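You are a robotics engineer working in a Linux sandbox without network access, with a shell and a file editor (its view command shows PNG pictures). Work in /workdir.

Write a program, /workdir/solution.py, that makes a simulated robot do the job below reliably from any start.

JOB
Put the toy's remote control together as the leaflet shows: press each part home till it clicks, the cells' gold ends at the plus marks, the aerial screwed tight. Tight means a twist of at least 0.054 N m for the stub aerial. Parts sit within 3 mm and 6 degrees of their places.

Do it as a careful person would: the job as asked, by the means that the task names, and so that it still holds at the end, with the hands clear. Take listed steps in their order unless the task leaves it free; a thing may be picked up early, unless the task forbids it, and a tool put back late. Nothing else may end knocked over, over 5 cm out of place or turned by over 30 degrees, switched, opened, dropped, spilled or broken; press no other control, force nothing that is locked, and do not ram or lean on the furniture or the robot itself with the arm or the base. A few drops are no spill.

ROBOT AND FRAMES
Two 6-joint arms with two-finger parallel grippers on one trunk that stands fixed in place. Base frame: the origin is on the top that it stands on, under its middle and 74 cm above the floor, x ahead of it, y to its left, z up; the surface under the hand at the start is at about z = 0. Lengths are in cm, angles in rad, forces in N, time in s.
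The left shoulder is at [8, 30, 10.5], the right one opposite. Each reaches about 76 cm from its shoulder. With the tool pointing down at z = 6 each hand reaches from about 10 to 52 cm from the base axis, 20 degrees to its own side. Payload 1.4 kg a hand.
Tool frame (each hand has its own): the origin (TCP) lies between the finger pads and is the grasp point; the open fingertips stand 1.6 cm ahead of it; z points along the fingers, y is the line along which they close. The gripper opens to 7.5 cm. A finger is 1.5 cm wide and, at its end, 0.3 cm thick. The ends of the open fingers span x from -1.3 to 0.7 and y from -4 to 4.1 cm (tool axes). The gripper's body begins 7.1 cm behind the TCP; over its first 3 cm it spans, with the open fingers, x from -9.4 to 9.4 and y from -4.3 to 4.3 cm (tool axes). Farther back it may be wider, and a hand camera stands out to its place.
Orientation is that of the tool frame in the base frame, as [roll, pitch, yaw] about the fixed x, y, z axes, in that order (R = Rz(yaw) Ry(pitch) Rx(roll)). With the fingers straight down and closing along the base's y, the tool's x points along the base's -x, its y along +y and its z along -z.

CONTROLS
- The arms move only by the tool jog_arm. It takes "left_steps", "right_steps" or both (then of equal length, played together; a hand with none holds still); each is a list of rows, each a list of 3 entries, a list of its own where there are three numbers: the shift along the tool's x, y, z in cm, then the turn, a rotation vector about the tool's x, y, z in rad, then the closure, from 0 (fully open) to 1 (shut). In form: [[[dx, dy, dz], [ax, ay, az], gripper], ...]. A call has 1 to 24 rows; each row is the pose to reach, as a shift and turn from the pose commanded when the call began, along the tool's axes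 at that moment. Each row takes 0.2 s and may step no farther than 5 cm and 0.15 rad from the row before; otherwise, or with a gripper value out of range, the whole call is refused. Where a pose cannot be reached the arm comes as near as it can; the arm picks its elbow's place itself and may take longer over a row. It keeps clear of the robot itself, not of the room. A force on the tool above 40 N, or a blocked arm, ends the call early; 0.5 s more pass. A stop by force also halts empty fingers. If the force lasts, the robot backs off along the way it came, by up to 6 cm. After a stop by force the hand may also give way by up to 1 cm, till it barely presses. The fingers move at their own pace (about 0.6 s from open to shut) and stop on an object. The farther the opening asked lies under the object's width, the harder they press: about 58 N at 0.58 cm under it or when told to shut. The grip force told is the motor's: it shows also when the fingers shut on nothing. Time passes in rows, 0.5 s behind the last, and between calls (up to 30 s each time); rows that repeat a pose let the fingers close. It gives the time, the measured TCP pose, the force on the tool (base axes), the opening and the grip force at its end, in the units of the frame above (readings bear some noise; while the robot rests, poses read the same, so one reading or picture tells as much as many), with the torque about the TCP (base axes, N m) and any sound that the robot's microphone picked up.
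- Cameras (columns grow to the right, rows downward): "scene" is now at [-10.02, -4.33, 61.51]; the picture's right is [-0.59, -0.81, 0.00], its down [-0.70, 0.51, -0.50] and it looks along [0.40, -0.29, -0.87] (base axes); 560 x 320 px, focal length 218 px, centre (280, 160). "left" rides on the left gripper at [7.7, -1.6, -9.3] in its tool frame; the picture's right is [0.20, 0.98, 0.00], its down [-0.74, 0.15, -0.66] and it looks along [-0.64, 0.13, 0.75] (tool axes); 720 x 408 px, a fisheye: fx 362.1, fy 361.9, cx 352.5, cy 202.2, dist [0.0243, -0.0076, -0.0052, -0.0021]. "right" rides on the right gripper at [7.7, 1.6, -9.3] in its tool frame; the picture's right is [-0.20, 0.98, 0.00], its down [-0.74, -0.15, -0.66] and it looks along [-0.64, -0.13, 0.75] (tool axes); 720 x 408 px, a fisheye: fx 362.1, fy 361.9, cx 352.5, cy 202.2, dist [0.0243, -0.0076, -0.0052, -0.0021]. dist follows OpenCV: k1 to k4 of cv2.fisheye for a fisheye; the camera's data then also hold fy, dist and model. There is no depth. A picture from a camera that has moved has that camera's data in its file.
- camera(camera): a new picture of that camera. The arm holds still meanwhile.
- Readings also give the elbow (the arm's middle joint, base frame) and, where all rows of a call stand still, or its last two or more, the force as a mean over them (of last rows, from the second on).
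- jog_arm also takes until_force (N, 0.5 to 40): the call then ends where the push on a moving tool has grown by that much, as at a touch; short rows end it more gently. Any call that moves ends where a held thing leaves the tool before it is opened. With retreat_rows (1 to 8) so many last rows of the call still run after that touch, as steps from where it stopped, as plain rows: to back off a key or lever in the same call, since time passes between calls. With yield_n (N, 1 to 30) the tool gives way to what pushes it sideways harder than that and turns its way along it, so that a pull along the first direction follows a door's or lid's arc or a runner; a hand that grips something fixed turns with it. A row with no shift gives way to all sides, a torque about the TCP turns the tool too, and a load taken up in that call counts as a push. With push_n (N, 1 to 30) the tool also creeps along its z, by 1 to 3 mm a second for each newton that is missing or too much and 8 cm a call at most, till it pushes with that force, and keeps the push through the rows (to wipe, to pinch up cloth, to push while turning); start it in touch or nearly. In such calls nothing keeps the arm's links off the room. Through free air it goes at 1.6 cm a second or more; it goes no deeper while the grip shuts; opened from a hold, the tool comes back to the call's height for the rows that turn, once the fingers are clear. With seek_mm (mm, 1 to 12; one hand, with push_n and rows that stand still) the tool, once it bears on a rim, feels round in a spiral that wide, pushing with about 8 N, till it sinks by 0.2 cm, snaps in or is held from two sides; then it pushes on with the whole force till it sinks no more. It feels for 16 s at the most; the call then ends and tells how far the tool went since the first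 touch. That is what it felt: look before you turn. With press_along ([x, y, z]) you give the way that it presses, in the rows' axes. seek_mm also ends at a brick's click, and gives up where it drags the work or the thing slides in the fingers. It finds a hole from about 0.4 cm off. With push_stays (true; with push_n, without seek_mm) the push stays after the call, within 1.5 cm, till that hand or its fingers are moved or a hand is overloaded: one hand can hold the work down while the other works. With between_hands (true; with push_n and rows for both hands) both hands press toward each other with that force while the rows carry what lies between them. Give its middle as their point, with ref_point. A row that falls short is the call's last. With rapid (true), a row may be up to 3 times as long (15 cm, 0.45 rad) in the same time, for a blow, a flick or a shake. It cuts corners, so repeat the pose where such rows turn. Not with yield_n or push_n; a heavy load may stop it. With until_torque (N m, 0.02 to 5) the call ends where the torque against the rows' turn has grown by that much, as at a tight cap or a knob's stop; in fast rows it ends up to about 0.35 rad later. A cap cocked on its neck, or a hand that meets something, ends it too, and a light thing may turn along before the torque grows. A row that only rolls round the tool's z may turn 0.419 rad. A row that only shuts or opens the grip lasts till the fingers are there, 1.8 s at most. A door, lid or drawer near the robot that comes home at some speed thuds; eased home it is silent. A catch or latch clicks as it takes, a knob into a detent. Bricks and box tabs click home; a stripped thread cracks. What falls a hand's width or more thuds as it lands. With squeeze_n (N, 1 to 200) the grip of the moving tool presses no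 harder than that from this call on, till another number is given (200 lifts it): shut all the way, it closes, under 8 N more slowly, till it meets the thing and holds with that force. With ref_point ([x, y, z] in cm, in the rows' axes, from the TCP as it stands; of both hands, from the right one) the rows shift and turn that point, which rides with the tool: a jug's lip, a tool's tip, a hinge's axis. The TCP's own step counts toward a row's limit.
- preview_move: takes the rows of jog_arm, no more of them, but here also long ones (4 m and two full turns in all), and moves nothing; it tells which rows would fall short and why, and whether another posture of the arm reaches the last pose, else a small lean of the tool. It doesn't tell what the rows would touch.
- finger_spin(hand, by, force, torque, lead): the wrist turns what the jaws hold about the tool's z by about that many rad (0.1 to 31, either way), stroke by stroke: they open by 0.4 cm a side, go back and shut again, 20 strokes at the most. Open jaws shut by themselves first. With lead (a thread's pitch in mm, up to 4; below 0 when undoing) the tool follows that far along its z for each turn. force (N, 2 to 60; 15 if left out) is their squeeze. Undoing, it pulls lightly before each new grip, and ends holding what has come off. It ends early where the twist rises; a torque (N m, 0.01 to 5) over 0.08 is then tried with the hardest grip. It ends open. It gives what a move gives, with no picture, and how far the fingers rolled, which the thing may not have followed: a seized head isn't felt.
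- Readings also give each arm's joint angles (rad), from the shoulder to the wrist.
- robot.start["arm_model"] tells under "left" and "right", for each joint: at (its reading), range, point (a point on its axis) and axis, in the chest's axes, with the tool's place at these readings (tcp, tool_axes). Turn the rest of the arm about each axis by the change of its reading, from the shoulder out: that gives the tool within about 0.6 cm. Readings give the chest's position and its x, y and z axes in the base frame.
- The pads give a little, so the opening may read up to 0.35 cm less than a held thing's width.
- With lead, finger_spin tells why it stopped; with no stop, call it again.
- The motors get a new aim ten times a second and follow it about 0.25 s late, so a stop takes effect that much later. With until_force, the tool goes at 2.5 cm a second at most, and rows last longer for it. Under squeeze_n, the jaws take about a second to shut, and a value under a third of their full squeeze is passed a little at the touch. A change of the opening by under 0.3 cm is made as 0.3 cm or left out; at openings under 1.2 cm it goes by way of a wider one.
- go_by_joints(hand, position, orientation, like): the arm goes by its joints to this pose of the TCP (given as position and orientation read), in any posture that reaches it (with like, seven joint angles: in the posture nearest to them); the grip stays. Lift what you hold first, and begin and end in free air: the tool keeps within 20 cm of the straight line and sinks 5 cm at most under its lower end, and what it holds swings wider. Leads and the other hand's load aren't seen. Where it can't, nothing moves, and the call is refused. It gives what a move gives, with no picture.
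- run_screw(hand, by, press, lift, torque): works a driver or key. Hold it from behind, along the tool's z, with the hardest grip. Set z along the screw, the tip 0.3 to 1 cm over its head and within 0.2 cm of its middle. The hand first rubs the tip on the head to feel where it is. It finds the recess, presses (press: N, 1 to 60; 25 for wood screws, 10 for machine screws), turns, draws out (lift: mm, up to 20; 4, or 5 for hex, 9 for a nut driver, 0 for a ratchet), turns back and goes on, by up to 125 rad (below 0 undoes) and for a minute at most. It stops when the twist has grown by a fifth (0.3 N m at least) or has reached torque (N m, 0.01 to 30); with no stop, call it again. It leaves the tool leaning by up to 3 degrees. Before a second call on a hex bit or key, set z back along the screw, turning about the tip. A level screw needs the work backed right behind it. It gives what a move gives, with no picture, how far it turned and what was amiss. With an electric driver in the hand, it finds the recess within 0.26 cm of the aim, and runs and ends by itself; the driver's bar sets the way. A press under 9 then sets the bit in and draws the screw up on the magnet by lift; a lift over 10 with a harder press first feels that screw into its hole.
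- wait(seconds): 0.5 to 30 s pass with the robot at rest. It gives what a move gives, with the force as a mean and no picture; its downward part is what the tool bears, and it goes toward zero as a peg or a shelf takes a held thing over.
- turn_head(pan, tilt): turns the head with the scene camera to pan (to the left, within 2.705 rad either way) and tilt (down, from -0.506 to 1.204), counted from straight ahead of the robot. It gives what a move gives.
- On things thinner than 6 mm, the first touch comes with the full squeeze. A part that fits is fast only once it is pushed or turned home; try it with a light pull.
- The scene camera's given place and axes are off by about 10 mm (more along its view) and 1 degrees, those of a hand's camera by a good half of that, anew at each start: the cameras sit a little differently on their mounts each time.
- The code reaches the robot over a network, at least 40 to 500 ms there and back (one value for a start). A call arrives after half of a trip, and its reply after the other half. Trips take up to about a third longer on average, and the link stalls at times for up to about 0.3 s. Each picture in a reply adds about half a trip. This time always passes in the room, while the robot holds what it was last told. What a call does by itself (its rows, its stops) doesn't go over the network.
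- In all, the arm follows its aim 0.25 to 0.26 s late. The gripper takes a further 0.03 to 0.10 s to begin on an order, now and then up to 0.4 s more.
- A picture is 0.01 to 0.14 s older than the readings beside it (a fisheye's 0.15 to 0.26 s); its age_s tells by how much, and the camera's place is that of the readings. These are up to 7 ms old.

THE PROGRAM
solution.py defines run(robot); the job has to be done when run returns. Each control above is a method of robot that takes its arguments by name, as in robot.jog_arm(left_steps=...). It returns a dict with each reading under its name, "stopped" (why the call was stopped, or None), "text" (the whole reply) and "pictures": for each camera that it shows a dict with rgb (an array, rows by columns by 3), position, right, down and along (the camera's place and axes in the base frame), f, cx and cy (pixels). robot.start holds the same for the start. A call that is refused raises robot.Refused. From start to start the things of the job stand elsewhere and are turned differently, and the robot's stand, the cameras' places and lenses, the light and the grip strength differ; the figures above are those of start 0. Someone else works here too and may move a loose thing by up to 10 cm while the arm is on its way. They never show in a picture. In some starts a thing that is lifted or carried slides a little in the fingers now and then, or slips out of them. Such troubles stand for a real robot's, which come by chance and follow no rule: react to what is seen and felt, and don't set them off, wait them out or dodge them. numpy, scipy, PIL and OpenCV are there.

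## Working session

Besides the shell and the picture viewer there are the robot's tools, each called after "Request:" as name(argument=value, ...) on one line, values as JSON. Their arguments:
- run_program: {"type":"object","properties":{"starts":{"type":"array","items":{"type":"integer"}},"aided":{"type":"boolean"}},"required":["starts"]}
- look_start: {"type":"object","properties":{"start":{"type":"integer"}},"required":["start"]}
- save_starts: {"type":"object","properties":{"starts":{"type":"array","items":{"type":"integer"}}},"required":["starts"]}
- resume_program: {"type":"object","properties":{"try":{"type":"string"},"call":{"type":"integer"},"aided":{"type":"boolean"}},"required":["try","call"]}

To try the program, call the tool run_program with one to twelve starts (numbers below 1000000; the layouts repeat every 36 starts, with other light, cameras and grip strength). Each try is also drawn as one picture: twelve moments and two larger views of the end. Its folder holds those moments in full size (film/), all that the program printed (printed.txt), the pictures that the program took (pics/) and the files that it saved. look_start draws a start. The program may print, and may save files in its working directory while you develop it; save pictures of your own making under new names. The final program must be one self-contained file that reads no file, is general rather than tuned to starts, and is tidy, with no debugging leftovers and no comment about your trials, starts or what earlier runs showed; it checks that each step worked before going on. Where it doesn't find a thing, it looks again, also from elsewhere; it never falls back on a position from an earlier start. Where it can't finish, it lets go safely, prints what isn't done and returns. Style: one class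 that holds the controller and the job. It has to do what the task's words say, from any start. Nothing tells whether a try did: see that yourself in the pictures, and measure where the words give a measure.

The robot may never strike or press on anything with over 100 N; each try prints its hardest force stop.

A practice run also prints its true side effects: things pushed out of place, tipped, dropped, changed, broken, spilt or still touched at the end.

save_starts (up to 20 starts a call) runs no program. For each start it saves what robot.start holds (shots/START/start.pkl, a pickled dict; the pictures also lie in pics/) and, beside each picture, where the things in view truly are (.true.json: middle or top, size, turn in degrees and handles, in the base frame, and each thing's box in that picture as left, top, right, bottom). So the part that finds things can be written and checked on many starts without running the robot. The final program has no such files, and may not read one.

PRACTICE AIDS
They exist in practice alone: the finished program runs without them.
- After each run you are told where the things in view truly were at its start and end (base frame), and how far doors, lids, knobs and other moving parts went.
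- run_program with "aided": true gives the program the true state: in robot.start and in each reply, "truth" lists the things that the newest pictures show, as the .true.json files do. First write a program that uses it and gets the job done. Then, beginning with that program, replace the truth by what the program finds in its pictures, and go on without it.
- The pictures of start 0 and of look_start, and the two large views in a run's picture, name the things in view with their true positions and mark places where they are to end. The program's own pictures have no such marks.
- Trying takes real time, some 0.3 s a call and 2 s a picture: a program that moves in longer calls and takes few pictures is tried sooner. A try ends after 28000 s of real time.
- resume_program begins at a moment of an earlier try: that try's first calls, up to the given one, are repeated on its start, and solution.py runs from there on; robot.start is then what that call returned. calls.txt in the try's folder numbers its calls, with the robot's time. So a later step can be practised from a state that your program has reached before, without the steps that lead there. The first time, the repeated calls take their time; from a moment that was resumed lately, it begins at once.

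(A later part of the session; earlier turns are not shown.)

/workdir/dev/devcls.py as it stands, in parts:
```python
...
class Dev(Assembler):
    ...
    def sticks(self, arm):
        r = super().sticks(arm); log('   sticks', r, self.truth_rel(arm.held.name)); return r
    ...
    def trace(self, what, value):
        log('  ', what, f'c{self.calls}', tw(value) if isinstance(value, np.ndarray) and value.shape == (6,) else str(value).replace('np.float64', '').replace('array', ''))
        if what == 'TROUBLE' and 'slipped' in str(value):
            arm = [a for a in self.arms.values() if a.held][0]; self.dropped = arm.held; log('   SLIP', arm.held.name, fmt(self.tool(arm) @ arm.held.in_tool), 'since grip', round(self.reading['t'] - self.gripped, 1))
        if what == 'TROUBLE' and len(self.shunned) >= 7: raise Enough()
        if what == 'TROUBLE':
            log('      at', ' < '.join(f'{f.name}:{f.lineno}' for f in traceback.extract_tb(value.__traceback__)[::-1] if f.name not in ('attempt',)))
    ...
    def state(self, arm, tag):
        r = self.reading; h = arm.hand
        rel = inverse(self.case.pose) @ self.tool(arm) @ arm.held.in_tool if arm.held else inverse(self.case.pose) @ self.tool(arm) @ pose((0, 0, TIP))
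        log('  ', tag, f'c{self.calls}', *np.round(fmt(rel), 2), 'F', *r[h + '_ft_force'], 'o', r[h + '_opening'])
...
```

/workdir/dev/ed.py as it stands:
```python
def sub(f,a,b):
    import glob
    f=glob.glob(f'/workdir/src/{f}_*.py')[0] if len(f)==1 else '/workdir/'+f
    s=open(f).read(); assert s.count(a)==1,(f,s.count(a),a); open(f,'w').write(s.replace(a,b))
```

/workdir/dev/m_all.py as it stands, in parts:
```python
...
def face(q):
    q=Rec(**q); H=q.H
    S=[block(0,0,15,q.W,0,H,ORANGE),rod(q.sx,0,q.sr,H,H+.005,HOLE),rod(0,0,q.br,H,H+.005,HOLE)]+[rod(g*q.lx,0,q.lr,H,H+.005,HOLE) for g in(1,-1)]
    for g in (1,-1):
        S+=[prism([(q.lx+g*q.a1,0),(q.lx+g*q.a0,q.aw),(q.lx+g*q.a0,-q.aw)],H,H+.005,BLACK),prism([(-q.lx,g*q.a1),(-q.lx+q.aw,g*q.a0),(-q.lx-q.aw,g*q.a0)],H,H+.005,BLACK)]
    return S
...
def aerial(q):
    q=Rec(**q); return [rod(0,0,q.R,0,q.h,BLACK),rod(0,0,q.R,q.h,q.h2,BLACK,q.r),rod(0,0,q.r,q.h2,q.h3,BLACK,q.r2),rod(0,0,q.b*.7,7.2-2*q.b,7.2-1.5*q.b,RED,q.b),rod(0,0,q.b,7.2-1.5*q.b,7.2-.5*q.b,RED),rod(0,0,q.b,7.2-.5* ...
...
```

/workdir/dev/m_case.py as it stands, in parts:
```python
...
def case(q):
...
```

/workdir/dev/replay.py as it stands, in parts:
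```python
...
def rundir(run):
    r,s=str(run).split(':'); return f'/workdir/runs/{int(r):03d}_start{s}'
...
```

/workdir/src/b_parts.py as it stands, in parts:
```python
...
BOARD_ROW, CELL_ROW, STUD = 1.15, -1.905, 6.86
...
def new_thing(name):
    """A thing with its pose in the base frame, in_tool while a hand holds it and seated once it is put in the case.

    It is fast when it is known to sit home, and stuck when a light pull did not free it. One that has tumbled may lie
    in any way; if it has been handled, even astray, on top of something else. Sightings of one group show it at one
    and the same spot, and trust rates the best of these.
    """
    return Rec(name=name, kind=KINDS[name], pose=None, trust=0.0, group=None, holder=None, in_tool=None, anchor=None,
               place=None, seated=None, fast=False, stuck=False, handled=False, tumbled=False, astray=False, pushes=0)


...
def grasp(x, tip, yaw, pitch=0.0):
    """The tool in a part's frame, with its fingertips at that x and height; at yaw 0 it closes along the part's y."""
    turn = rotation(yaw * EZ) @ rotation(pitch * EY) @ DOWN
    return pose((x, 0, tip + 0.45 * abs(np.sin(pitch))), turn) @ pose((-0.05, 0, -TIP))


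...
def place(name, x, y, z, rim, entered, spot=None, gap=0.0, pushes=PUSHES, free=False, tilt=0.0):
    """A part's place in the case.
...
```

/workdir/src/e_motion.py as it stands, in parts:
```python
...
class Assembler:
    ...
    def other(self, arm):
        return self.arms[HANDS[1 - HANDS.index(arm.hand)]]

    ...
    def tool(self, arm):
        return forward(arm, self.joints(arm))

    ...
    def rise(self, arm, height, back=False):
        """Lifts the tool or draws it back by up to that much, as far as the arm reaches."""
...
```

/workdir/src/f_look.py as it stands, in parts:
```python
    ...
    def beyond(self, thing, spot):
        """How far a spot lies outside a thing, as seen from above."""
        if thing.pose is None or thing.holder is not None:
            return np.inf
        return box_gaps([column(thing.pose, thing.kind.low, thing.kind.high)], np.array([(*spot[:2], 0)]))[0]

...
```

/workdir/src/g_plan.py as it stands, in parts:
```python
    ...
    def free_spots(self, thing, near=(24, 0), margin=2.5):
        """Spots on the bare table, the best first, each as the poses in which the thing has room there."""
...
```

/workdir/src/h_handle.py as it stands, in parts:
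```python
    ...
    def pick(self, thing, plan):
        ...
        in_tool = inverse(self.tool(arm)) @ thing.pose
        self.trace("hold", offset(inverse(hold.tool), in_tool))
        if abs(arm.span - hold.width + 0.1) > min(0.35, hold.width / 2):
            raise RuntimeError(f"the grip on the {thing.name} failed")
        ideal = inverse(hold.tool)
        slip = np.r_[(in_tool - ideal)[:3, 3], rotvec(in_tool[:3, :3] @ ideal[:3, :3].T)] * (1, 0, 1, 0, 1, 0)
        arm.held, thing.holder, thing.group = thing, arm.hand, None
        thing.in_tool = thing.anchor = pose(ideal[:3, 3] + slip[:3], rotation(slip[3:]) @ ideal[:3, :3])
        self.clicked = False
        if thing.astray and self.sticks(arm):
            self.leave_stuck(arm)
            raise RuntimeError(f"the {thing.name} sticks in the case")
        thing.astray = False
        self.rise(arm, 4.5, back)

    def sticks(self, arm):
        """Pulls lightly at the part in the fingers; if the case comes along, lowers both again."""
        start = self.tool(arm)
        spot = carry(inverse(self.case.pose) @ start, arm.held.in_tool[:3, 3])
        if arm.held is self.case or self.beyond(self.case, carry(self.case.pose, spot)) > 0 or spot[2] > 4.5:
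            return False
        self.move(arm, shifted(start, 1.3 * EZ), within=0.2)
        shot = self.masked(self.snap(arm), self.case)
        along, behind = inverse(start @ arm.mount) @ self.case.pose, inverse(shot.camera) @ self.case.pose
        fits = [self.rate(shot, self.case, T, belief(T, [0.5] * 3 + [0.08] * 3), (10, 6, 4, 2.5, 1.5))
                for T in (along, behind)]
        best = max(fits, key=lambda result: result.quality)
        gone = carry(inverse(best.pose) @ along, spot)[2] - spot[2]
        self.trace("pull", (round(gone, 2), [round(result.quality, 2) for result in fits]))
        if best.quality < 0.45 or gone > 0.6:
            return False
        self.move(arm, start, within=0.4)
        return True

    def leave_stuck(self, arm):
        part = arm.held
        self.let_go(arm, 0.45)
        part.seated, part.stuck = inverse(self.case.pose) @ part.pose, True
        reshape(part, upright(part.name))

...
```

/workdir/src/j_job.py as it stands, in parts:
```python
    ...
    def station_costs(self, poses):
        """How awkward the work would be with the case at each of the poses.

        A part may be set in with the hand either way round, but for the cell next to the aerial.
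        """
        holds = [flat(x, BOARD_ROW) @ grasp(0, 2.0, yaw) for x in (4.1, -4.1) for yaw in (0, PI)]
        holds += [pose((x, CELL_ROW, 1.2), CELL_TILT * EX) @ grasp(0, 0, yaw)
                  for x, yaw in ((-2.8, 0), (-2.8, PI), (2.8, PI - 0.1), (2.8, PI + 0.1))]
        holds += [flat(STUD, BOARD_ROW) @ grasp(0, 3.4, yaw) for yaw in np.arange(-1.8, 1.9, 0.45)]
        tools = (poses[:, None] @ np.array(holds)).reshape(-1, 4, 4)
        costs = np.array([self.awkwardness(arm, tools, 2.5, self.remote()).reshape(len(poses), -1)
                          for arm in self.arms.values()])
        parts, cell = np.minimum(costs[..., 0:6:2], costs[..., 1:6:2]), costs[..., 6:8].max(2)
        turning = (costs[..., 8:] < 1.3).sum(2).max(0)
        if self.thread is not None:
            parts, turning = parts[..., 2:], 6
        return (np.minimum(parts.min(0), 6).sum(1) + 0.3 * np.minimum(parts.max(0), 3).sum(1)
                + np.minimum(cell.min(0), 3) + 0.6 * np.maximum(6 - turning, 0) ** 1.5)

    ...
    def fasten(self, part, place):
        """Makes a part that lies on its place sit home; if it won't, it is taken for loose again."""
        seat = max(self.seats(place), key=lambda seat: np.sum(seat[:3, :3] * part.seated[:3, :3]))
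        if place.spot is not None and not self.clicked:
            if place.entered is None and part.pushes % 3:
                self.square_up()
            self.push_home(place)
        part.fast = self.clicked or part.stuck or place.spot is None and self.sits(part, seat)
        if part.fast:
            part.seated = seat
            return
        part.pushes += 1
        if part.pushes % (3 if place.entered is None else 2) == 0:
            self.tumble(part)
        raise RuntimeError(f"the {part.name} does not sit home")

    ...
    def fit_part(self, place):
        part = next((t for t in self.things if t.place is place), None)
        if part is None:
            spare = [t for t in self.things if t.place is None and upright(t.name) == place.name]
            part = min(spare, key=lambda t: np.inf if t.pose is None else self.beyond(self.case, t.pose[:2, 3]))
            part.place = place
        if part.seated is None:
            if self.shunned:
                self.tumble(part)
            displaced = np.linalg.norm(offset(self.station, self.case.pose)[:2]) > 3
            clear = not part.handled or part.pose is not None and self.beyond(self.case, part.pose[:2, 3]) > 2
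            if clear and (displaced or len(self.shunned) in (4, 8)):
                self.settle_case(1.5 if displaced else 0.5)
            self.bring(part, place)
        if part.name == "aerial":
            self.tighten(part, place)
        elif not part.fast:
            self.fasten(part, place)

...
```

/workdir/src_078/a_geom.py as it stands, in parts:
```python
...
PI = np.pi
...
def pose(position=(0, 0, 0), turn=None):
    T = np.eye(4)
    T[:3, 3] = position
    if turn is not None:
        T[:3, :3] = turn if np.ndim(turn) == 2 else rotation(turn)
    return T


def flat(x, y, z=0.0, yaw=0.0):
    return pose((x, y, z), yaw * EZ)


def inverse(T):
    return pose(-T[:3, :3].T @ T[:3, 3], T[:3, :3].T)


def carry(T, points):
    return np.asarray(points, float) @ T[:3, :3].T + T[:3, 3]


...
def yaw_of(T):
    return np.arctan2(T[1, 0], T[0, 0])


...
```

```bash
cd /workdir && cat src/d_arm.py | sed -n 1,210p; grep -l "sticks True" runs/0[678]*/log.txt | head -30
```

```text
# ---------------------------------------------------------------- the arms

HANDS = ("left", "right")
JOINTS = [0, 1, 3, 4, 5, 6]
AXES = np.array([EZ, EY, EY, EY, -EX, -EZ])
STIFFNESS = np.array([8000, 8000, 8000, 1000, 1000, 1000])  # N cm per rad
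OFFSETS = np.array([0.011, 0.009, 0.011, 0.052, 0.033, 0.04])  # how far the joints' readings tend to be off


def turns_about(axis, angles):
    cross = np.cross(np.eye(3), axis)
    angles = np.asarray(angles, float)[..., None, None]
    return np.eye(3) + np.sin(angles) * cross + (1 - np.cos(angles)) * cross @ cross


def link_motions(points, axes, changes):
    """How each link moves when the joints turn by the changes; any leading axes are kept."""
    motions, total = [], np.eye(4)
    for point, axis, angles in zip(points, axes, np.moveaxis(changes, -1, 0)):
        step = np.zeros(np.shape(angles) + (4, 4))
        step[..., :3, :3] = turns_about(axis, angles)
        step[..., :3, 3] = point - step[..., :3, :3] @ point
        step[..., 3, 3] = 1
        total = total @ step
        motions.append(total)
    return np.stack(motions, -3)


def arm_of(model, chest):
    """An arm's geometry, taken at the posture in which it points ahead with the tool straight down."""
    at = np.array(model["at"])[JOINTS]
    ranges = np.array(model["range"])[JOINTS]
    home = np.array([0, at[1], at[2], PI - at[1] - at[2], PI / 2, 0])
    points = np.array(model["point"])[JOINTS] + chest
    motions = link_motions(points, unit(np.array(model["axis"])[JOINTS]), home - at)
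    points = np.array([carry(motion, point) for motion, point in zip(motions, points)])
    tool = pose(carry(motions[5], np.array(model["tcp"]) + chest), DOWN)
    points[:, 1] = tool[1, 3] = points[0, 1]
    points[4] = points[5] = points[5, 0], points[0, 1], points[4, 2]
    shoulder, elbow, wrist, centre = points[1:5]
    corner = elbow + 6 * rotation(-1.33 * EY) @ unit(wrist - elbow)
    balls = [(0, shoulder - 1.5 * EZ, 4.5)]
    balls += [(1, shoulder + share * (elbow - shoulder), radius) for share, radius in
              ((0.07, 4.1), (0.2, 3.4), (0.35, 3.4), (0.5, 3.4), (0.65, 3.6), (0.8, 4.0), (1, 5.0))]
    balls += [(2, corner + share * (wrist - corner), 4.2) for share in (0, 0.2, 0.4, 0.6, 0.8)]
    balls += [(3, wrist, 4.2), (3, centre + 5 * EX, 4.0), (4, centre, 4.0)]
    links, centres, radii = map(np.array, zip(*balls))
    arm = Rec(home=home, points=points, tool=tool, low=ranges[:, 0], high=ranges[:, 1],
              links=links, centres=centres, radii=radii, bias=np.zeros(6), shift=np.zeros(3))
    errors = np.diag(np.r_[OFFSETS, 0.15, 0.15, 0.2])
    errors[6:, :6] = -jacobian(arm, home, tool[:3, 3])[:3] * OFFSETS
    arm.prior = arm.spread = errors @ errors.T
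    return arm


def correct(arm, step):
    """Adds to an arm's errors: the offsets of its joints and a shift of the whole, which about cancel at home."""
    arm.bias, arm.shift = arm.bias + step[:6], arm.shift + step[6:]
    arm.points, arm.centres, arm.tool = arm.points + step[6:], arm.centres + step[6:], shifted(arm.tool, step[6:])


def forward(arm, joints):
    return link_motions(arm.points, AXES, joints - arm.home)[..., 5, :, :] @ arm.tool


def backward(arm, tools):
    """The joint angles that give the tool poses, elbow up; NaN where they are too far."""
    base, centre = arm.points[[0, 4]]
    spot = tools[..., :3, :3] @ carry(inverse(arm.tool), centre) + tools[..., :3, 3] - base
    yaw = np.arctan2(spot[..., 1], spot[..., 0])
    M = turns_about(EZ, -yaw) @ tools[..., :3, :3] @ DOWN
    pitch = np.arctan2(M[..., 0, 2], M[..., 2, 2])
    lean, roll = np.arcsin(np.clip(M[..., 1, 2], -1, 1)), -np.arctan2(M[..., 1, 0], M[..., 1, 1])
    start, upper, fore, last = [link[2] + 1j * link[0] for link in np.diff(arm.points[:5], axis=0)]
    goal = spot[..., 2] + 1j * np.hypot(spot[..., 0], spot[..., 1]) - start - last * np.exp(1j * pitch)
    cosine = (abs(goal) ** 2 - abs(upper) ** 2 - abs(fore) ** 2) / (2 * abs(upper * fore))
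    bend = np.where(abs(cosine) <= 1, np.arccos(np.clip(cosine, -1, 1)), np.nan) - np.angle(fore / upper)
    with np.errstate(invalid="ignore"):
        swing = np.angle(goal / (upper + fore * np.exp(1j * bend)))
    return arm.home + np.stack([yaw, swing, bend, wrap(pitch - swing - bend), lean, roll], -1)


def leeway(arm, joints):
    """How far true joint angles stay inside the joints' ranges."""
    read = joints - arm.bias
    return np.nan_to_num(np.minimum(read - arm.low, arm.high - read).min(-1), nan=-1.0)


def jacobian(arm, joints, point):
    """Shift of a point that rides with the tool and turn of the tool, in the base's axes, for each joint."""
    motions = link_motions(arm.points, AXES, joints - arm.home)
    axes = np.einsum("kij,kj->ki", motions[:, :3, :3], AXES)
    pivots = np.einsum("kij,kj->ki", motions[:, :3, :3], arm.points) + motions[:, :3, 3]
    return np.c_[np.cross(axes, point - pivots), axes].T


def sensitivity(arm, joints, point):
    """The same for each of the arm's errors."""
    return np.c_[jacobian(arm, joints, point), np.eye(6, 3)]


def tool_of(reading, hand):
    return pose(reading[hand + "_position"], Rotation.from_euler("xyz", reading[hand + "_orientation"]).as_matrix())


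def hand_balls(hand, opening):
    """Balls (centre and radius, in the tool's frame) around the gripper and its camera, and along the fingers."""
    side = 1 if hand == "right" else -1
    body = [(-4.4, 0, -13, 3.8), (7.9, 1.6 * side, -9.6, 2.0), (4.6, side, -11, 1.5), (1.5, 0.5 * side, -11.5, 1.8)]
    body += [(x, y, -9, 2.6) for x in (-7, -4.2, -1.4) for y in (-2.4, 2.4)]
    fingers = []
    for y in (1, -1):
        body += [(x, y * (opening / 2 + 1.3), -5.8, 1.6) for x in (-5.6, -3.2, -0.6)]
        for z, radius in ((1.45, 0.15), (1.0, 0.2), (0.4, 0.25), (-0.3, 0.3), (-1.2, 0.4), (-2.3, 0.6), (-3.7, 0.9)):
            far = -0.4 - 0.9 * (TIP - z)
            fingers += [(x, y * (opening / 2 + radius), z, radius) for x in np.linspace(far + radius, 0.72 - radius, 4)]
    return np.array(body), np.array(fingers)


def arm_balls(arm, joints):
    motions = link_motions(arm.points, AXES, joints - arm.home)
    links = motions[..., arm.links, :, :]
    return (links[..., :3, :3] @ arm.centres[..., None])[..., 0] + links[..., :3, 3], motions[..., 5, :, :] @ arm.tool


def carry_all(poses, points):
    return points @ np.swapaxes(poses[..., :3, :3], -1, -2) + poses[..., None, :3, 3]


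def box_gaps(boxes, points):
    """The distance of each point from the nearest of the boxes (pose, low corner, high corner)."""
    gaps = np.full(points.shape[:-1], np.inf)
    for T, low, high in boxes:
        beyond = abs(carry(inverse(T), points) - np.add(high, low) / 2) - np.subtract(high, low) / 2
        gaps = np.minimum(gaps, np.linalg.norm(np.maximum(beyond, 0), axis=-1) + np.minimum(beyond.max(-1), 0))
    return gaps


def column(T, low, high):
    """A box drawn out upward and downward, for gaps as seen from above."""
    return flat(*T[:2, 3], 0, yaw_of(T)), (*low[:2], -99), (*high[:2], 99)


def ball_gaps(centres, radii, others, other_radii):
    squares = (centres ** 2).sum(-1)[..., None] + (others ** 2).sum(-1)[..., None, :]
    squares = squares - 2 * centres @ np.swapaxes(others, -1, -2)
    return (np.sqrt(np.maximum(squares, 0)) - radii[:, None] - other_radii).min((-1, -2))


def glide(start, goal, count):
    """Poses on the straight way between two poses, the first one left out."""
    turn = rotvec(goal[:3, :3] @ start[:3, :3].T)
    return np.array([pose(start[:3, 3] + share * (goal[:3, 3] - start[:3, 3]), rotation(share * turn) @ start[:3, :3])
                     for share in np.arange(1, count + 1) / count])


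def within_reach(arm, tool):
    """The tool leant outward about its fingertips, as little as the wrist needs."""
    tips = pose(carry(tool, TIP * EZ))
    axis = unit(np.cross(tips[:3, 3] - arm.points[0], EZ))
    tools = np.array([tips @ pose(turn=lean * axis) @ inverse(tips) @ tool for lean in np.arange(0, 0.45, 0.05)])
    return tools[np.argmax(leeway(arm, backward(arm, tools)) > 0.02)]


def paced(poses, stride):
    """Rows along a dense path that keep within a row's limits and begin and end gently."""
    steps = np.array([offset(a, b) for a, b in zip(poses, poses[1:])])
    effort = np.maximum(np.linalg.norm(steps[:, :3], axis=1) / stride, np.linalg.norm(steps[:, 3:], axis=1) / 0.13)
    total = np.r_[0, np.cumsum(effort + 1e-9)]
    count = int(np.ceil(total[-1] + min(total[-1], 1.5)))
    pace = np.minimum(1, (np.minimum(np.arange(count), np.arange(count)[::-1]) + 1) / 2.5)
    rows = []
    for along in np.cumsum(pace) / pace.sum() * total[-1]:
        k = min(np.searchsorted(total, along) - 1, len(steps) - 1)
        rows.append(nudge(poses[k], steps[k] * (along - total[k]) / (total[k + 1] - total[k])))
    return rows


def solve_errors(arms, sightings):
    """Fits both arms' errors and their spread to the sightings of parts that lie flat."""
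    groups = sorted({s.group for s in sightings})
    size, blocks = 18 + 3 * len(groups), {hand: slice(9 * k, 9 * k + 9) for k, hand in enumerate(HANDS)}
    lying = {}
    for _ in range(3):
        H, pull = 1e-3 * np.eye(size), np.zeros(size)
        for hand, block in blocks.items():
            H[block, block] = np.linalg.inv(arms[hand].prior)
            pull[block] = H[block, block] @ np.r_[arms[hand].bias, arms[hand].shift]
        for s in reversed(sightings):
            joints = s.joints + arms[s.hand].bias
            seen = forward(arms[s.hand], joints) @ s.in_tool
            rest = lying.setdefault(s.group, flat(*seen[:2, 3], s.height, yaw_of(seen)))
            miss = offset(rest, seen)
            J = np.zeros((6, size))
            J[:, blocks[s.hand]] = np.kron(np.eye(2), rest[:3, :3].T) @ sensitivity(arms[s.hand], joints, seen[:3, 3])
            J[[0, 1, 5], 18 + 3 * groups.index(s.group) + np.arange(3)] = -1
            weight = s.information / (1 + miss @ s.information @ miss / 30)
            H += J.T @ weight @ J
            pull += J.T @ weight @ miss
        spread = np.linalg.inv(H)
        step = -spread @ pull
        for hand, block in blocks.items():
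            correct(arms[hand], step[block])
            arms[hand].spread = spread[block, block]
        for group, (x, y, yaw) in zip(groups, step[18:].reshape(-1, 3)):
            lying[group] = lying[group] @ flat(x, y, 0, yaw)
runs/060_start168/log.txt
runs/060_start169/log.txt
runs/060_start171/log.txt
runs/060_start172/log.txt
runs/060_start173/log.txt
runs/060_start174/log.txt
runs/060_start175/log.txt
runs/060_start176/log.txt
runs/060_start177/log.txt
runs/060_start179/log.txt
runs/062_start183/log.txt
runs/062_start184/log.txt
runs/062_start187/log.txt
runs/062_start191/log.txt
runs/078_start192/log.txt
runs/078_start193/log.txt
runs/078_start194/log.txt
runs/078_start195/log.txt
runs/078_start196/log.txt
runs/078_start197/log.txt
runs/078_start198/log.txt
runs/078_start199/log.txt
runs/078_start200/log.txt
runs/078_start201/log.txt
runs/078_start202/log.txt
runs/078_start203/log.txt
runs/080_start204/log.txt
runs/080_start205/log.txt
runs/080_start206/log.txt
runs/080_start207/log.txt
```

```bash
cd /workdir && cat src/e_motion.py; grep -h -B1 "sticks True" runs/08*/log.txt runs/078*/log.txt | cut -c1-120 | paste - - | awk '{print}' | cut -c1-150 | head -50
```

```text
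# ---------------------------------------------------------------- the controller and the job

TROUBLES = (RuntimeError, ValueError, cv2.error)


class Assembler:
    """Drives the two arms and does the job. A step that goes wrong raises RuntimeError."""

    def __init__(self, robot):
        self.robot = robot
        self.reading = robot.start
        self.random = np.random.default_rng(1)
        self.arms = {}
        for hand in HANDS:
            arm = self.arms[hand] = arm_of(robot.start["arm_model"][hand], np.array(robot.start["chest position"]))
            arm.hand, arm.closure, arm.held, arm.span, arm.caution, arm.trail = hand, 0.0, None, 0.0, 3.0, []
        self.things = [new_thing(name) for name in LARGE + SMALL]
        self.case, self.rest, self.face = self.things[:3]
        self.sightings, self.groups, self.plus = [], 0, np.zeros(2)
        self.clicked, self.latched = False, 0
        self.shunned, self.busy, self.station, self.thread = [], self.arms["right"], None, None
        self.stand = [(flat(-2, 0), (-5, -5, 0), (5, 5, 2.5)), (flat(-2, 0), (-5, -4.2, 0), (4.2, 4.2, 70))]
        self.fences = [(flat(*arm.points[0, :2]), (-3.3, -10, 0), (3.3, 10, 6.4)) for arm in self.arms.values()]
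        self.fences += [(T, np.add(low, 0.8), np.subtract(high, 0.8)) for T, low, high in self.stand]
        self.stand += [(flat(*arm.points[0, :2]), (-3.3, -width, 0), (3.3, width, height))
                       for arm in self.arms.values() for width, height in ((10, 0.35), (3.3, 5))]
        self.room = []

    # ------------------------------------------------------------ where the arms are

    def other(self, arm):
        return self.arms[HANDS[1 - HANDS.index(arm.hand)]]

    def joints(self, arm):
        """The true joint angles as far as they are known: the readings and the fitted offsets."""
        return backward(arm, shifted(tool_of(self.reading, arm.hand), arm.shift)) + arm.bias

    def tool(self, arm):
        return forward(arm, self.joints(arm))

    def opening(self, arm):
        return self.reading[arm.hand + "_opening"]

    def remote(self):
        """The case and what has been fitted to it."""
        return [self.case] + [t for t in self.things if t.seated is not None]

    def boxes(self, skip=()):
        """Boxes around the things that lie about; till the aerial is found, it may stand anywhere.

        While a part is astray, each solid of the remote has a box of its own.
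        """
        boxes, fine = [], any(t.astray for t in self.things)
        for t in self.things:
            if t.pose is not None and t.holder is None and not any(t is s for s in skip):
                apart = fine and (t is self.case or t.seated is not None)
                extents = [bounds([s]) for s in t.kind.solids] if apart else [(t.kind.low, t.kind.high)]
                boxes += [(t.pose, *extent) for extent in extents]
        unknown = any(t.name == "aerial" and t.pose is None for t in self.things)
        return boxes + [(flat(0, 0), (-99, -99, -9), (99, 99, 7))] * unknown

    def may_lie(self, spots):
        """Tells for each spot whether it is on the table and not taken up by the robot or the leaflet."""
        below = spots * (1, 1, 0) - 5 * EZ
        return (box_gaps(self.room, below) > -2) & (box_gaps([column(*box) for box in self.stand], below) > 0)

    def balls(self, arm, joints, opening=None):
        """Centres and radii of balls around the links and the gripper's body."""
        body, _ = hand_balls(arm.hand, self.opening(arm) if opening is None else opening)
        links, tools = arm_balls(arm, joints)
        return np.concatenate([links, carry_all(tools, body[:, :3])], -2), np.r_[arm.radii, body[:, 3]]

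    def clearance(self, arm, joints, opening=None, skip=(), load=True, partner=True):
        """Three gaps for each posture: of the whole arm from the room, of the fingers and load from the parts, and of
        the hand from the fences that the robot keeps around itself, which go by the joints' readings."""
        if len(joints) > 200:
            return np.hstack([self.clearance(arm, half, opening, skip, load, partner)
                              for half in np.array_split(joints, 2)])
        opening = self.opening(arm) if opening is None else opening
        joints = np.where(np.isnan(joints), arm.home, joints)
        centres, radii = self.balls(arm, joints, opening)
        body, tips = hand_balls(arm.hand, opening)
        gripper = np.vstack([body[4:], tips[::3]])
        as_read = carry_all(forward(arm, joints - arm.bias), gripper[:, :3]) - arm.shift
        fenced = (box_gaps(self.fences, as_read) - gripper[:, 3]).min(1)
        if load and arm.held is not None:
            part = arm.held.kind
            grid = lattice(np.eye(3), (part.high - part.low) / 2, (4, 1, 1)) + part.middle
            tips = np.vstack([tips, np.c_[carry(arm.held.in_tool, grid), np.zeros(len(grid))]])
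        ends = carry_all(forward(arm, joints), tips[:, :3])
        boxes = self.boxes(skip) + self.stand
        moving, sizes = np.concatenate([centres, ends], 1), np.r_[radii, tips[:, 3]]
        hand, upper = len(arm.radii), np.flatnonzero(arm.links < 2)
        gaps = [(box_gaps(self.room, moving) - sizes).min(1) - arm.caution,
                (np.minimum(box_gaps(boxes, centres[:, 3:]), centres[:, 3:, 2]) - radii[3:]).min(1),
                ball_gaps(moving[:, hand:], sizes[hand:], centres[:, upper], radii[upper]) + 0.3,
                (centres[:, hand - 1, :2] - arm.points[0, :2]) @ (1, 1j) * np.exp(-1j * joints[:, 0]) - 6]
        other = self.other(arm)
        others, other_radii = self.balls(other, self.joints(other))
        if partner:
            other_tips = hand_balls(other.hand, self.opening(other))[1][::3]
            others = np.vstack([others, carry(self.tool(other), other_tips[:, :3])])
            gaps.append(ball_gaps(moving, sizes, others, np.r_[other_radii, other_tips[:, 3]]) - 2.5 - other.caution)
        else:
            gaps.append(ball_gaps(moving, sizes, other.points[1] + np.outer((-1.5, 4, 9), EZ), np.full(3, 7.5)))
        near = (np.minimum(box_gaps(boxes, ends), ends[..., 2] + (len(skip) > 0) * 9) - tips[:, 3]).min(1)
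        return np.real(gaps).min(0), near - arm.caution, np.minimum(fenced, gaps[2])

    # ------------------------------------------------------------ moving

    def call(self, control, **arguments):
        try:
            reply = getattr(self.robot, control)(**arguments)
        except self.robot.Refused as refusal:
            raise RuntimeError(f"{control} was refused: {refusal}") from None
        if "left_position" in reply:
            self.reading = reply
        clicks = reply["text"].count("snap") + reply["text"].count("click")
        self.clicked |= clicks > 0
        self.latched += clicks - reply["text"].count("pop")
        return reply

    def steps(self, arm, rows):
        return {arm.hand + "_steps": [[row[:3].tolist(), row[3:].tolist(), arm.closure] for row in rows]}

    def empty(self, arm):
        return self.opening(arm) < arm.span / 2

    def jog(self, arm, rows, must_reach=False, **options):
        """Plays rows of twists along the tool's axes; tells whether they ran to their end."""
        reply = self.call("jog_arm", **self.steps(arm, rows), **options)
        self.busy, short, lost = arm, "out of reach" in reply["text"], "left the tool" in str(reply["stopped"])
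        for hand in self.arms.values():
            if hand.held is not None and hand.closure == 1 and (lost or self.empty(hand)):
                raise RuntimeError(f"the {hand.held.name} has slipped out")
        if short and must_reach:
            raise RuntimeError("a pose is out of reach")
        return not (short or reply["stopped"])

    def play(self, arm, path, stride=3.5, **options):
        """Follows a dense path of true joint angles that begins where the arm is."""
        poses = forward(arm, path - arm.bias)
        start, rows = poses[0], paced(poses, stride)
        while rows:
            if not self.jog(arm, [offset(start, row) for row in rows[:24]], **options):
                return False
            start, rows = rows[:24][-1], rows[24:]
        return True

    def move(self, arm, goal, stride=2.0, within=0.25, **options):
        """Moves the tool straight to a pose and corrects what the readings show it has missed."""
        for _ in range(4):
            miss = offset(self.tool(arm), goal)
            count = int(max(np.linalg.norm(miss[:3]), 20 * np.linalg.norm(miss[3:]))) + 1
            path = backward(arm, glide(self.tool(arm), goal, count))
            if leeway(arm, path).min() < -0.01:
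                raise RuntimeError("a pose is out of reach")
            if not self.play(arm, np.vstack([self.joints(arm), path]), stride, **options):
                return False
            miss = offset(self.tool(arm), goal)
            if np.linalg.norm(miss[:3]) < within and np.linalg.norm(miss[3:]) < 0.03:
                break
        return True

    def rise(self, arm, height, back=False):
        """Lifts the tool or draws it back by up to that much, as far as the arm reaches."""
        for _ in range(2):
            start = self.tool(arm)
            lifts = glide(start, within_reach(arm, withdrawn(start, height, back)), 12)
            count = int(np.cumprod(leeway(arm, backward(arm, lifts)) > 0).sum())
            if not count or self.move(arm, lifts[count - 1], within=0.6):
                return

    def route(self, arm, goal, margin):
        """A joint path to the goal that keeps clear, found among the arm's latest postures and random ones.

        For each bearing of the arm the postures with the most room are kept, since these lead through narrows.
        """
        start = self.joints(arm)
        at_ends = self.clearance(arm, np.array([start, goal]))
        needs = [min(gaps.min() - 0.3, most) for gaps, most in zip(at_ends, margin)]

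        def spare(postures):
            return np.min(np.transpose(self.clearance(arm, postures)) - needs, 1)

        def between(a, b):
            return np.linspace(a, b, int(np.max(abs(b - a) * (25, 25, 20, 12, 12, 8))) + 3)

        if spare(between(start, goal)).min() >= 0:
            return between(start, goal)
        shares = np.clip(self.random.uniform(-0.3, 1.3, (2500, 1)), 0, 1)
        scatter = self.random.normal(size=(2500, 6)) * self.random.uniform(0.1, 1, (2500, 1))
        nodes = start + shares * (goal - start) + scatter * (0.4, 0.5, 0.5, 0.4, 0.2, 0.6)
        nodes = np.vstack(arm.trail + [nodes[(leeway(arm, nodes) > 0.04) & (nodes[:, 2] > 0.7)]])
        gaps = spare(nodes)
        nodes, gaps, bearings = nodes[gaps >= 0], gaps[gaps >= 0], np.round(nodes[gaps >= 0, 0] / 0.15)
        ranks = ((bearings[:, None] == bearings) & (gaps[:, None] < gaps)).sum(1)
        nodes = np.vstack([start, goal, nodes[(ranks < 3) | (np.arange(len(nodes)) < 45)]])
        costs = np.linalg.norm((nodes[:, None] - nodes) * (1, 1, 1, 0.6, 0.6, 0.3), axis=2) + 0.1
        checked = {}
        for _ in range(400):
            before = dijkstra(costs, indices=1, return_predecessors=True)[1]
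            if before[0] < 0:
                break
            legs = [(0, before[0])]
            while legs[-1][1] != 1:
                legs.append((legs[-1][1], before[legs[-1][1]]))
            for a, b in legs:
                if (a, b) not in checked:
                    checked[a, b] = spare(between(nodes[a], nodes[b])).min() >= 0
                if not checked[a, b]:
                    costs[a, b] = costs[b, a] = 0
                    break
            else:
                return np.vstack([between(nodes[a], nodes[b]) for a, b in legs])
        return None

    def way(self, arm, goal):
        path = self.route(arm, goal, (3.0, 2.5, 3.2))
        return self.route(arm, goal, (1.2, 1.0, 1.5)) if path is None else path

    def go(self, arm, goal):
        """Takes the arm through free air to true joint angles."""
        for _ in range(3):
            path = self.way(arm, goal)
            if path is not None and self.play(arm, path):
                arm.trail = (list(path[::-4]) + arm.trail)[:20]
                return
            self.rise(arm, 2)
        raise RuntimeError(f"the {arm.hand} arm finds no way")

    def make_room(self, arm, postures):
        """Folds the other arm away if it stands near any of these postures."""
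        other = self.other(arm)
        centres, radii = self.balls(arm, np.asarray(postures))
        centres, radii = centres.reshape(-1, 3), np.tile(radii, len(centres))
        if other.held is not None or ball_gaps(*self.balls(other, self.joints(other)), centres, radii) > 9:
            return
        parks = np.array([(yaw, swing, bend, 1.0, PI / 2, 0) for yaw in np.arange(-1.4, 1.5, 0.2)
                          for swing, bend in ((-0.7, 2.1), (-0.3, 1.7), (0.0, 1.6))])
        room, near, _ = self.clearance(other, parks)
        gaps = np.minimum(ball_gaps(*self.balls(other, parks), centres, radii), 16)
        merits = gaps + 6 * np.minimum(room, 3) + 6 * np.minimum(near, 3) - 2 * abs(parks[:, 0])
        self.go(other, parks[merits.argmax()])

    def travel(self, arm, goal):
        joints = backward(arm, goal)
        if leeway(arm, joints) < 0:
            raise RuntimeError("a pose is out of reach")
        self.make_room(arm, np.linspace(self.joints(arm), joints, 4))
        self.go(arm, joints)

    def set_opening(self, arm, opening):
        arm.closure = float(np.clip(1 - opening / 7.5, 0, 1))
        return self.jog(arm, [np.zeros(6)])

    def grip(self, arm, force):
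        arm.closure = 1.0
        self.jog(arm, [np.zeros(6)], squeeze_n=force)
        self.jog(arm, [np.zeros(6)] * 2)
        arm.span = self.opening(arm)
   pull c532 ((0.03), [(0.86), (0.44)])	   sticks True [([6.72, 1.24, 7.7], [4.1, 11.3], -78, 0)]
--	   pull c530 ((0.03), [(0.75), (0.2)])
   sticks True [([6.81, 1.29, 7.8], [4.2, 11.4], 90, 0)]	--
   pull c639 ((0.01), [(0.79), (0.36)])	   sticks True [([6.82, 1.39, 7.7], [4.1, 11.4], 140, 1)]
--	   pull c587 ((0.01), [(0.81), (0.16)])
   sticks True [([6.74, 1.12, 7.8], [4.2, 11.4], -180, 0)]	--
   pull c672 ((-0.03), [(0.81), (0.44)])	   sticks True [([6.77, 1.28, 7.7], [4.1, 11.3], 59, 0)]
--	   pull c503 ((0.0), [(0.86), (0.44)])
   sticks True [([6.95, 1.2, 7.9], [4.3, 11.5], -100, 1)]	--
   pull c545 ((0.03), [(0.75), (0.04)])	   sticks True [([6.82, 1.18, 7.7], [4.1, 11.3], 133, 1)]
--	   pull c483 ((-0.0), [(0.77), (0.21)])
   sticks True [([6.75, 1.27, 7.9], [4.3, 11.5], 89, 2)]	--
   pull c495 ((-0.02), [(0.8), (0.33)])	   sticks True [([6.8, 1.2, 7.9], [4.3, 11.5], 85, 0)]
--	   pull c536 ((0.02), [(0.83), (0.41)])
   sticks True [([6.8, 1.2, 7.8], [4.2, 11.4], 43, 0)]	--
   pull c564 ((0.04), [(0.75), (0.16)])	   sticks True [([6.78, 1.26, 7.8], [4.2, 11.4], 47, 0)]
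--	   pull c876 ((0.01), [(0.75), (0.76)])
   sticks True [([6.83, 1.17, 7.6], [4.0, 11.2], -102, 0)]	--
   pull c492 ((0.01), [(0.8), (0.23)])	   sticks True [([6.81, 1.29, 7.9], [4.3, 11.5], 25, 0)]
--	   pull c551 ((0.05), [(0.79), (0.28)])
   sticks True [([6.79, 1.16, 7.8], [4.2, 11.5], 70, 0)]	--
   pull c390 ((0.26), [(0.33), (0.56)])	   sticks True [([-0.0, 1.1, 5.9], [4.9, 6.8], -1, 2)]
--	   pull c612 ((0.01), [(0.77), (0.34)])
   sticks True [([6.78, 1.26, 7.7], [4.1, 11.3], 36, 0)]	--
   pull c584 ((-0.02), [(0.79), (0.04)])	   sticks True [([6.8, 1.3, 7.9], [4.3, 11.5], -87, 0)]
--	   pull c523 ((0.04), [(0.77), (0.23)])
   sticks True [([6.78, 1.32, 7.8], [4.2, 11.4], 151, 1)]	--
   pull c545 ((0.06), [(0.72), (0.2)])	   sticks True [([6.75, 1.23, 7.7], [4.1, 11.3], -29, 0)]
--	   pull c584 ((-0.03), [(0.78), (0.19)])
   sticks True [([6.8, 1.1, 8.0], [4.4, 11.6], -79, 0)]	--
   pull c575 ((0.0), [(0.78), (0.32)])	   sticks True [([6.78, 1.26, 7.7], [4.1, 11.3], 94, 0)]
--	   pull c512 ((-0.0), [(0.77), (0.29)])
   sticks True [([6.79, 1.16, 7.9], [4.3, 11.5], 104, 0)]	--
   pull c566 ((0.03), [(0.79), (0.79)])	   sticks True [([6.88, 1.22, 7.8], [4.2, 11.5], 143, 1)]
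--	   pull c510 ((0.05), [(0.76), (0.19)])
   sticks True [([6.74, 1.07, 7.8], [4.2, 11.4], -105, 0)]	--
   pull c615 ((0.03), [(0.72), (0.72)])	   sticks True [([6.7, 1.2, 7.7], [4.0, 11.3], -115, 0)]
--	   pull c502 ((0.04), [(0.75), (0.14)])
   sticks True [([6.82, 1.18, 7.7], [4.1, 11.3], -50, 0)]	--
   pull c563 ((0.03), [(0.86), (0.74)])	   sticks True [([6.81, 1.24, 7.8], [4.2, 11.4], -43, 0)]
--	   pull c530 ((-0.04), [(0.72), (0.19)])
   sticks True [([6.86, 1.22, 8.1], [4.5, 11.7], 130, 0)]	--
   pull c527 ((0.06), [(0.73), (0.38)])	   sticks True [([6.78, 1.12, 7.8], [4.2, 11.4], -55, 0)]
--	   pull c480 ((-0.01), [(0.81), (0.18)])
   sticks True [([6.82, 1.2, 7.8], [4.2, 11.5], 86, 0)]	--
   pull c487 ((-0.01), [(0.75), (0.4)])	   sticks True [([6.75, 1.21, 7.7], [4.1, 11.3], -173, 0)]
--	   pull c635 ((0.01), [(0.77), (0.21)])
   sticks True [([6.88, 1.08, 7.8], [4.2, 11.4], -12, 0)]	--
   pull c586 ((0.02), [(0.77), (0.32)])	   sticks True [([6.86, 1.13, 7.6], [4.0, 11.2], 21, 0)]
```

```bash
cd /workdir && for d in runs/078_* runs/08[01]_*; do echo -n "${d##*/} "; grep -h "   station" $d/log.txt | head -1 | sed 's/np.float64//g; s/array//g' | awk '{printf "%s ", $0}' | sed -E 's/([0-9]\.[0-9]{2})[0-9]+/\1/g' | cut -c4-90 | tr -d '\n'; grep -h "plan.*'face cover'" $d/log.txt | tail -1 | sed -E 's/([0-9]\.[0-9]{2})[0-9]+/\1/g' | cut -c 26-80; done; cat dev/replay.py
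```

```text
078_start192 station c73 ((0.6), (0.0), ([24., -2.]), (0.52)) ', 'right', (0.0), (0.0), None)
078_start193 station c57 ((3.59), (0.36), ([ 14., -12.]), (0.0)) ', 'left', (0.26), (0.02), None)
078_start194 station c61 ((0.0), (0.0), ([21.22,  3.69]), (-0.06)) ', 'right', (0.91), (0.0), None)
078_start195 station c112 ((21.02), (0.0), ([20.,  2.]), (0.0)) ', 'right', (0.01), (0.0), None)
078_start196 station c45 ((9.72), (0.0), ([16.,  0.]), (1.04)) ', 'right', (0.0), (0.0), None)
078_start197 station c48 ((0.04), (0.0), ([24.,  4.]), (2.61)) ', 'right', (0.60), (0.0), None)
078_start198 station c65 ((5.46), (0.0), ([22., -4.]), (0.52)) ', 'right', (0.0), (0.0), None)
078_start199 station c55 ((1.69), (0.0), ([20.,  0.]), (0.0)) ', 'right', (0.11), (0.0), None)
078_start200 station c43 ((0.76), (0.0), ([24.,  0.]), (0.0)) ', 'right', (0.0), (0.0), None)
078_start201 station c50 ((0.15), (0.0), ([20.,  0.]), (0.0)) ', 'right', (6.0), (6.0), None)
078_start202 station c72 ((3.59), (1.88), ([30., -8.]), (-2.61)) ', 'left', (2.03), (0.55), None)
078_start203 station c47 ((7.14), (0.0), ([16., -8.]), (0.52)) ', 'left', (0.27), (0.0), None)
080_start204 station c67 ((10.13), (0.0), ([26.,  6.]), (-0.52)) ', 'right', (0.0), (0.0), None)
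080_start205 station c72 ((3.91), (0.87), ([32.,  4.]), (-0.52)) ', 'left', (0.0), (0.0), None)
080_start206 station c83 ((11.75), (0.18), ([18., 10.]), (-0.52)) ', 'left', (0.0), (0.0), None)
080_start207 station c51 ((8.84), (0.21), ([20., -4.]), (-0.52)) ', 'right', (0.00), (0.0), None)
080_start208 station c46 ((3.11), (0.6), ([26., -6.]), (-2.61)) ', 'right', (1.01), (0.0), None)
080_start209 station c57 ((1.5), (0.0), ([14.,  0.]), (1.57)) ', 'left', (0.51), (0.0), None)
080_start210 station c49 ((2.43), (0.80), ([22., -6.]), (0.0)) ', 'left', (0.26), (0.0), None)
080_start211 station c58 ((5.69), (0.0), ([22.,  0.]), (-2.09)) ', 'right', (0.08), (0.0), None)
080_start212 station c60 ((4.97), (0.64), ([ 22., -10.]), (3.14)) ', 'right', (0.0), (0.0), None)
080_start213 station c82 ((11.33), (0.0), ([14.,  0.]), (1.57)) ', 'right', (6.0), (6.0), None)
080_start214 station c55 ((8.98), (0.0), ([22., -2.]), (-0.52)) ', 'right', (0.0), (0.0), None)
080_start215 station c56 ((0.38), (0.17), ([16., 12.]), (0.0)) ', 'right', (0.0), (0.0), None)
081_start216 station c72 ((4.96), (0.30), ([18., -4.]), (-0.52)) ', 'right', (0.80), (0.0), None)
081_start217 station c45 ((32.51), (0.27), ([26., -2.]), (-2.61)) ', 'left', (1.59), (1.15e-10), None)
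081_start218 station c90 ((13.17), (0.0), ([20.,  0.]), (1.57)) ', 'right', (6.00), (6.0), None)
081_start219 station c82 ((5.69), (0.37), ([20., -6.]), (-0.52)) ', 'right', (0.0), (0.0), None)
081_start220 station c83 ((3.54), (0.07), ([20.,  0.]), (-0.52)) 081_start221 station c51 ((20.51), (0.34), ([16., 14.]), (0.0)) 081_start222 station c51 ((5.40), (0.02), ([18.,  2.]), (-1.57)) ', 'right', (0.0), (0.0), None)
081_start223 station c45 ((20.42), (0.68), ([ 22., -10.]), (3.14)) ', 'right', (0.0), (0.0), None)
081_start224 station c50 ((0.89), (0.0), ([24.,  0.]), (-2.09)) ', 'right', (0.89), (0.0), None)
081_start225 station c68 ((14.81), (0.70), ([24.,  0.]), (3.14)) ', 'right', (0.0), (0.0), None)
081_start226 station c51 ((7.84), (0.0), ([20.,  4.]), (-0.52)) ', 'right', (0.0), (0.0), None)
081_start227 station c51 ((3.02), (0.0), ([22.,  0.]), (-2.09)) exec(open('/workdir/dev/lib.py').read())
for _f in [''.join(open(f).read() for f in sorted(glob.glob('/workdir/src/[e-y]_*.py')))]: exec(compile(_f,'cls','exec'))
exec(open('/workdir/dev/devcls.py').read().replace("open('log.txt', 'w')","sys.stdout").split('class Dev')[0])
class Off(Assembler):
    def trace(s,*a): pass
    def get(s,n,k=0): return [t for t in s.things if t.name==n][k]
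def rundir(run):
    r,s=str(run).split(':'); return f'/workdir/runs/{int(r):03d}_start{s}'
def snaps(d): return sorted(int(os.path.basename(f)[4:-4]) for f in glob.glob(d+'/snap*.pkl'))
def picfile(d,i):
    P=sorted((int(os.path.basename(f).split('_')[0]),f) for f in glob.glob(d+'/pics/*.png') if 'scene' not in f); S=snaps(d)
    C=[int(l.split()[0]) for l in open(d+'/calls.txt') if l.split()[-1]=='camera']
    if set(S)<=set(C): return sorted((int(os.path.basename(f).split('_')[0]),f) for f in glob.glob(d+'/pics/*.png'))[C.index(i)-len(C)][1]
    return P[S.index(i)-len(S)][1]
def load(run,i):
    d=rundir(run); D=pickle.load(open(f'{d}/snap{i:03d}.pkl','rb')); a=thaw(Off.__new__(Off),D['state']); h=D['hand']
    D['picture']['rgb']=cv2.imread(picfile(d,i))[:,:,::-1].copy()
    a.call=lambda *x,**k:dict(pictures={h:D['picture']}); a.D=D
    return a,a.snap(a.arms[h])
def state(run,k): return thaw(Off.__new__(Off),pickle.load(open(f'{rundir(run)}/state{k}.pkl','rb')))
def layout(s):
    f='/workdir/dev/layouts.json'
    if os.path.exists(f): return json.load(open(f))[s%36]
    seen={}
    for c in ['scene','right','left']:
        for t in json.load(open(f'/workdir/shots/{s%36}/pics/000_{c}.true.json'))['things']: seen[(t['name'],tuple(t['centre']))]=t
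    return list(seen.values())
def world(s):
    st=pickle.load(open(f'/workdir/shots/{s}/start.pkl','rb')); a=Off(Rec(start=st)); a.call=lambda *x,**k:dict(pictures=st['pictures'])
    for arm in a.arms.values(): arm.caution=0
    for t in sorted(layout(s),key=lambda t:'rest' not in t['name']):
        th=[k for k in a.things if k.name==TN.get(t['name']) and k.pose is None]
        if th: th=th[0]; th.pose=flat(*t['centre'][:2],t['centre'][2] if th.name=='cell' else a.support(th,t['centre'][:2]).height,np.radians(t['yaw'])); th.truth=t; th.trust=1.3
    a.things=[t for t in a.things if t.pose is not None]
    a.shots=a.photograph_room()[:1]; a.calibrate_head(a.shots); a.map_room(a.shots)
    return a
def truth_rel(self, name):
    c = [t for t in self.truth if t['name'] == 'remote control case']
    if not c: return None
    C = inverse(flat(*c[0]['centre'][:2], 0, np.radians(c[0]['yaw'])))
    out = [(carry(C, t['centre']).round(2).tolist(), t['foot_top_z'], round(float(wrap(t['yaw'] - c[0]['yaw'], 360))), t['tilt']) for t in self.truth if TN.get(t['name'], '').endswith(upright(name))]
    return [o for o in out if np.linalg.norm(o[0][:2]) < 8]
```

```bash
cd /workdir && cp -r src src_081 && cat > /tmp/e1.py <<'EOF'
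exec(open('dev/ed.py').read())
sub('j', '''        A part may be set in with the hand either way round, but for the cell next to the aerial.
        """
        holds = [flat(x, BOARD_ROW) @ grasp(0, 2.0, yaw) for x in (4.1, -4.1) for yaw in (0, PI)]
''', '''        A part may be set in with the hand either way round, but for the cell next to the aerial and the face cover,
        past which each hand's camera sees the case from one side only.
        """
        holds = [flat(x, BOARD_ROW) @ grasp(0, 2.0, yaw) for x in (0, 4.1, -4.1) for yaw in (0, PI)]
''')
sub('j', '''        parts, cell = np.minimum(costs[..., 0:6:2], costs[..., 1:6:2]), costs[..., 6:8].max(2)
        turning = (costs[..., 8:] < 1.3).sum(2).max(0)
''', '''        cover = np.minimum(np.minimum(costs[0, :, 0], costs[1, :, 1]), 0 if self.face.fast else 4)
        parts, cell = np.minimum(costs[..., 2:8:2], costs[..., 3:8:2]), costs[..., 8:10].max(2)
        turning = (costs[..., 10:] < 1.3).sum(2).max(0)
''')
sub('j', '''                + np.minimum(cell.min(0), 3) + 0.6''', '''                + cover + np.minimum(cell.min(0), 3) + 0.6''')
sub('j', '''self.clicked or part.stuck or place.spot''', '''self.clicked or place.spot''')
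sub('j', '''            part.place = place
''', '''            part.place, self.clicked = place, False
''')
sub('h', '''        self.clicked = False
        if thing.astray and self.sticks(arm):''', '''        if thing.astray and self.sticks(arm):''')
sub('h', '''        thing.astray = False
        self.rise(arm, 4.5, back)''', '''        thing.astray = self.clicked = False
        self.rise(arm, 4.5, back)''')
sub('h', '''        start = self.tool(arm)
        spot = carry(inverse(self.case.pose) @ start, arm.held.in_tool[:3, 3])
        if arm.held is self.case or self.beyond(self.case, carry(self.case.pose, spot)) > 0 or spot[2] > 4.5:
            return False
''', '''        start, place = self.tool(arm), arm.held.place
        spot = carry(inverse(self.case.pose) @ start, arm.held.in_tool[:3, 3])
        inside = place is not None and self.beyond(self.case, carry(self.case.pose, spot)) < 0
        if not inside or spot[2] > place.pose[2, 3] + place.rim + 0.6:
            return False
''')
sub('h', '''best.quality < 0.45 or gone > 0.6''', '''best.quality < 0.6 or gone > 0.6''')
sub('h', '''        part.seated, part.stuck = inverse(self.case.pose) @ part.pose, True
''', '''        part.seated = inverse(self.case.pose) @ part.pose
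''')
sub('b', '''    It is fast when it is known to sit home, and stuck when a light pull did not free it. One that has tumbled may lie
    in any way; if it has been handled, even astray, on top of something else. Sightings of one group show it at one
    and the same spot, and trust rates the best of these.''', '''    It is fast when it is known to sit home. One that has tumbled may lie in any way; if it has been handled, even
    astray, on top of something else. Sightings of one group show it at one and the same spot, and trust rates the best
    of these.''')
sub('b', '''fast=False, stuck=False, handled''', '''fast=False, handled''')
EOF
python /tmp/e1.py; grep -n "stuck" src/*.py dev/devcls.py; grep -n "HANDS =" src/*.py
cat > /tmp/t1.py <<'EOF'
exec(open('/workdir/dev/replay.py').read())
import time
for run in ('81:218','80:213','78:201','81:222'):
    d=rundir(run); ks=sorted(int(os.path.basename(f)[5:-4]) for f in glob.glob(d+'/state*.pkl'))
    a=state(run,ks[2]); spots=[]
    for poses in a.free_spots(a.case):
        if len(spots) < 9 and all(np.linalg.norm(poses[0][:2, 3] - other[0][:2, 3]) > 3.5 for other in spots): spots.append(poses)
    poses=np.vstack([a.case.pose[None]]+spots); t=time.time(); c=a.station_costs(poses)
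    print(run,ks[:4],round(c[0],2),[(round(c[k],2),poses[k][:2,3].round().tolist(),round(yaw_of(poses[k]),2)) for k in np.argsort(c)[:3]],round(time.time()-t,1))
EOF
OMP_NUM_THREADS=1 python /tmp/t1.py
```

```text
src/h_handle.py:100:            self.leave_stuck(arm)
src/h_handle.py:125:    def leave_stuck(self, arm):
src/j_job.py:211:                self.leave_stuck(arm)
dev/devcls.py:25:        for k, v in dict(handled=t.place is not None, stuck=False, tumbled=False, astray=False, pushes=0).items(): vars(t).setdefault(k, v)
src/d_arm.py:5:HANDS = ("left", "right")Traceback (most recent call last):
  File "/tmp/t1.py", line 8, in <module>
    poses=np.vstack([a.case.pose[None]]+spots); t=time.time(); c=a.station_costs(poses)
                     ~~~~~~~~~~~^^^^^^
TypeError: 'NoneType' object is not subscriptable
```

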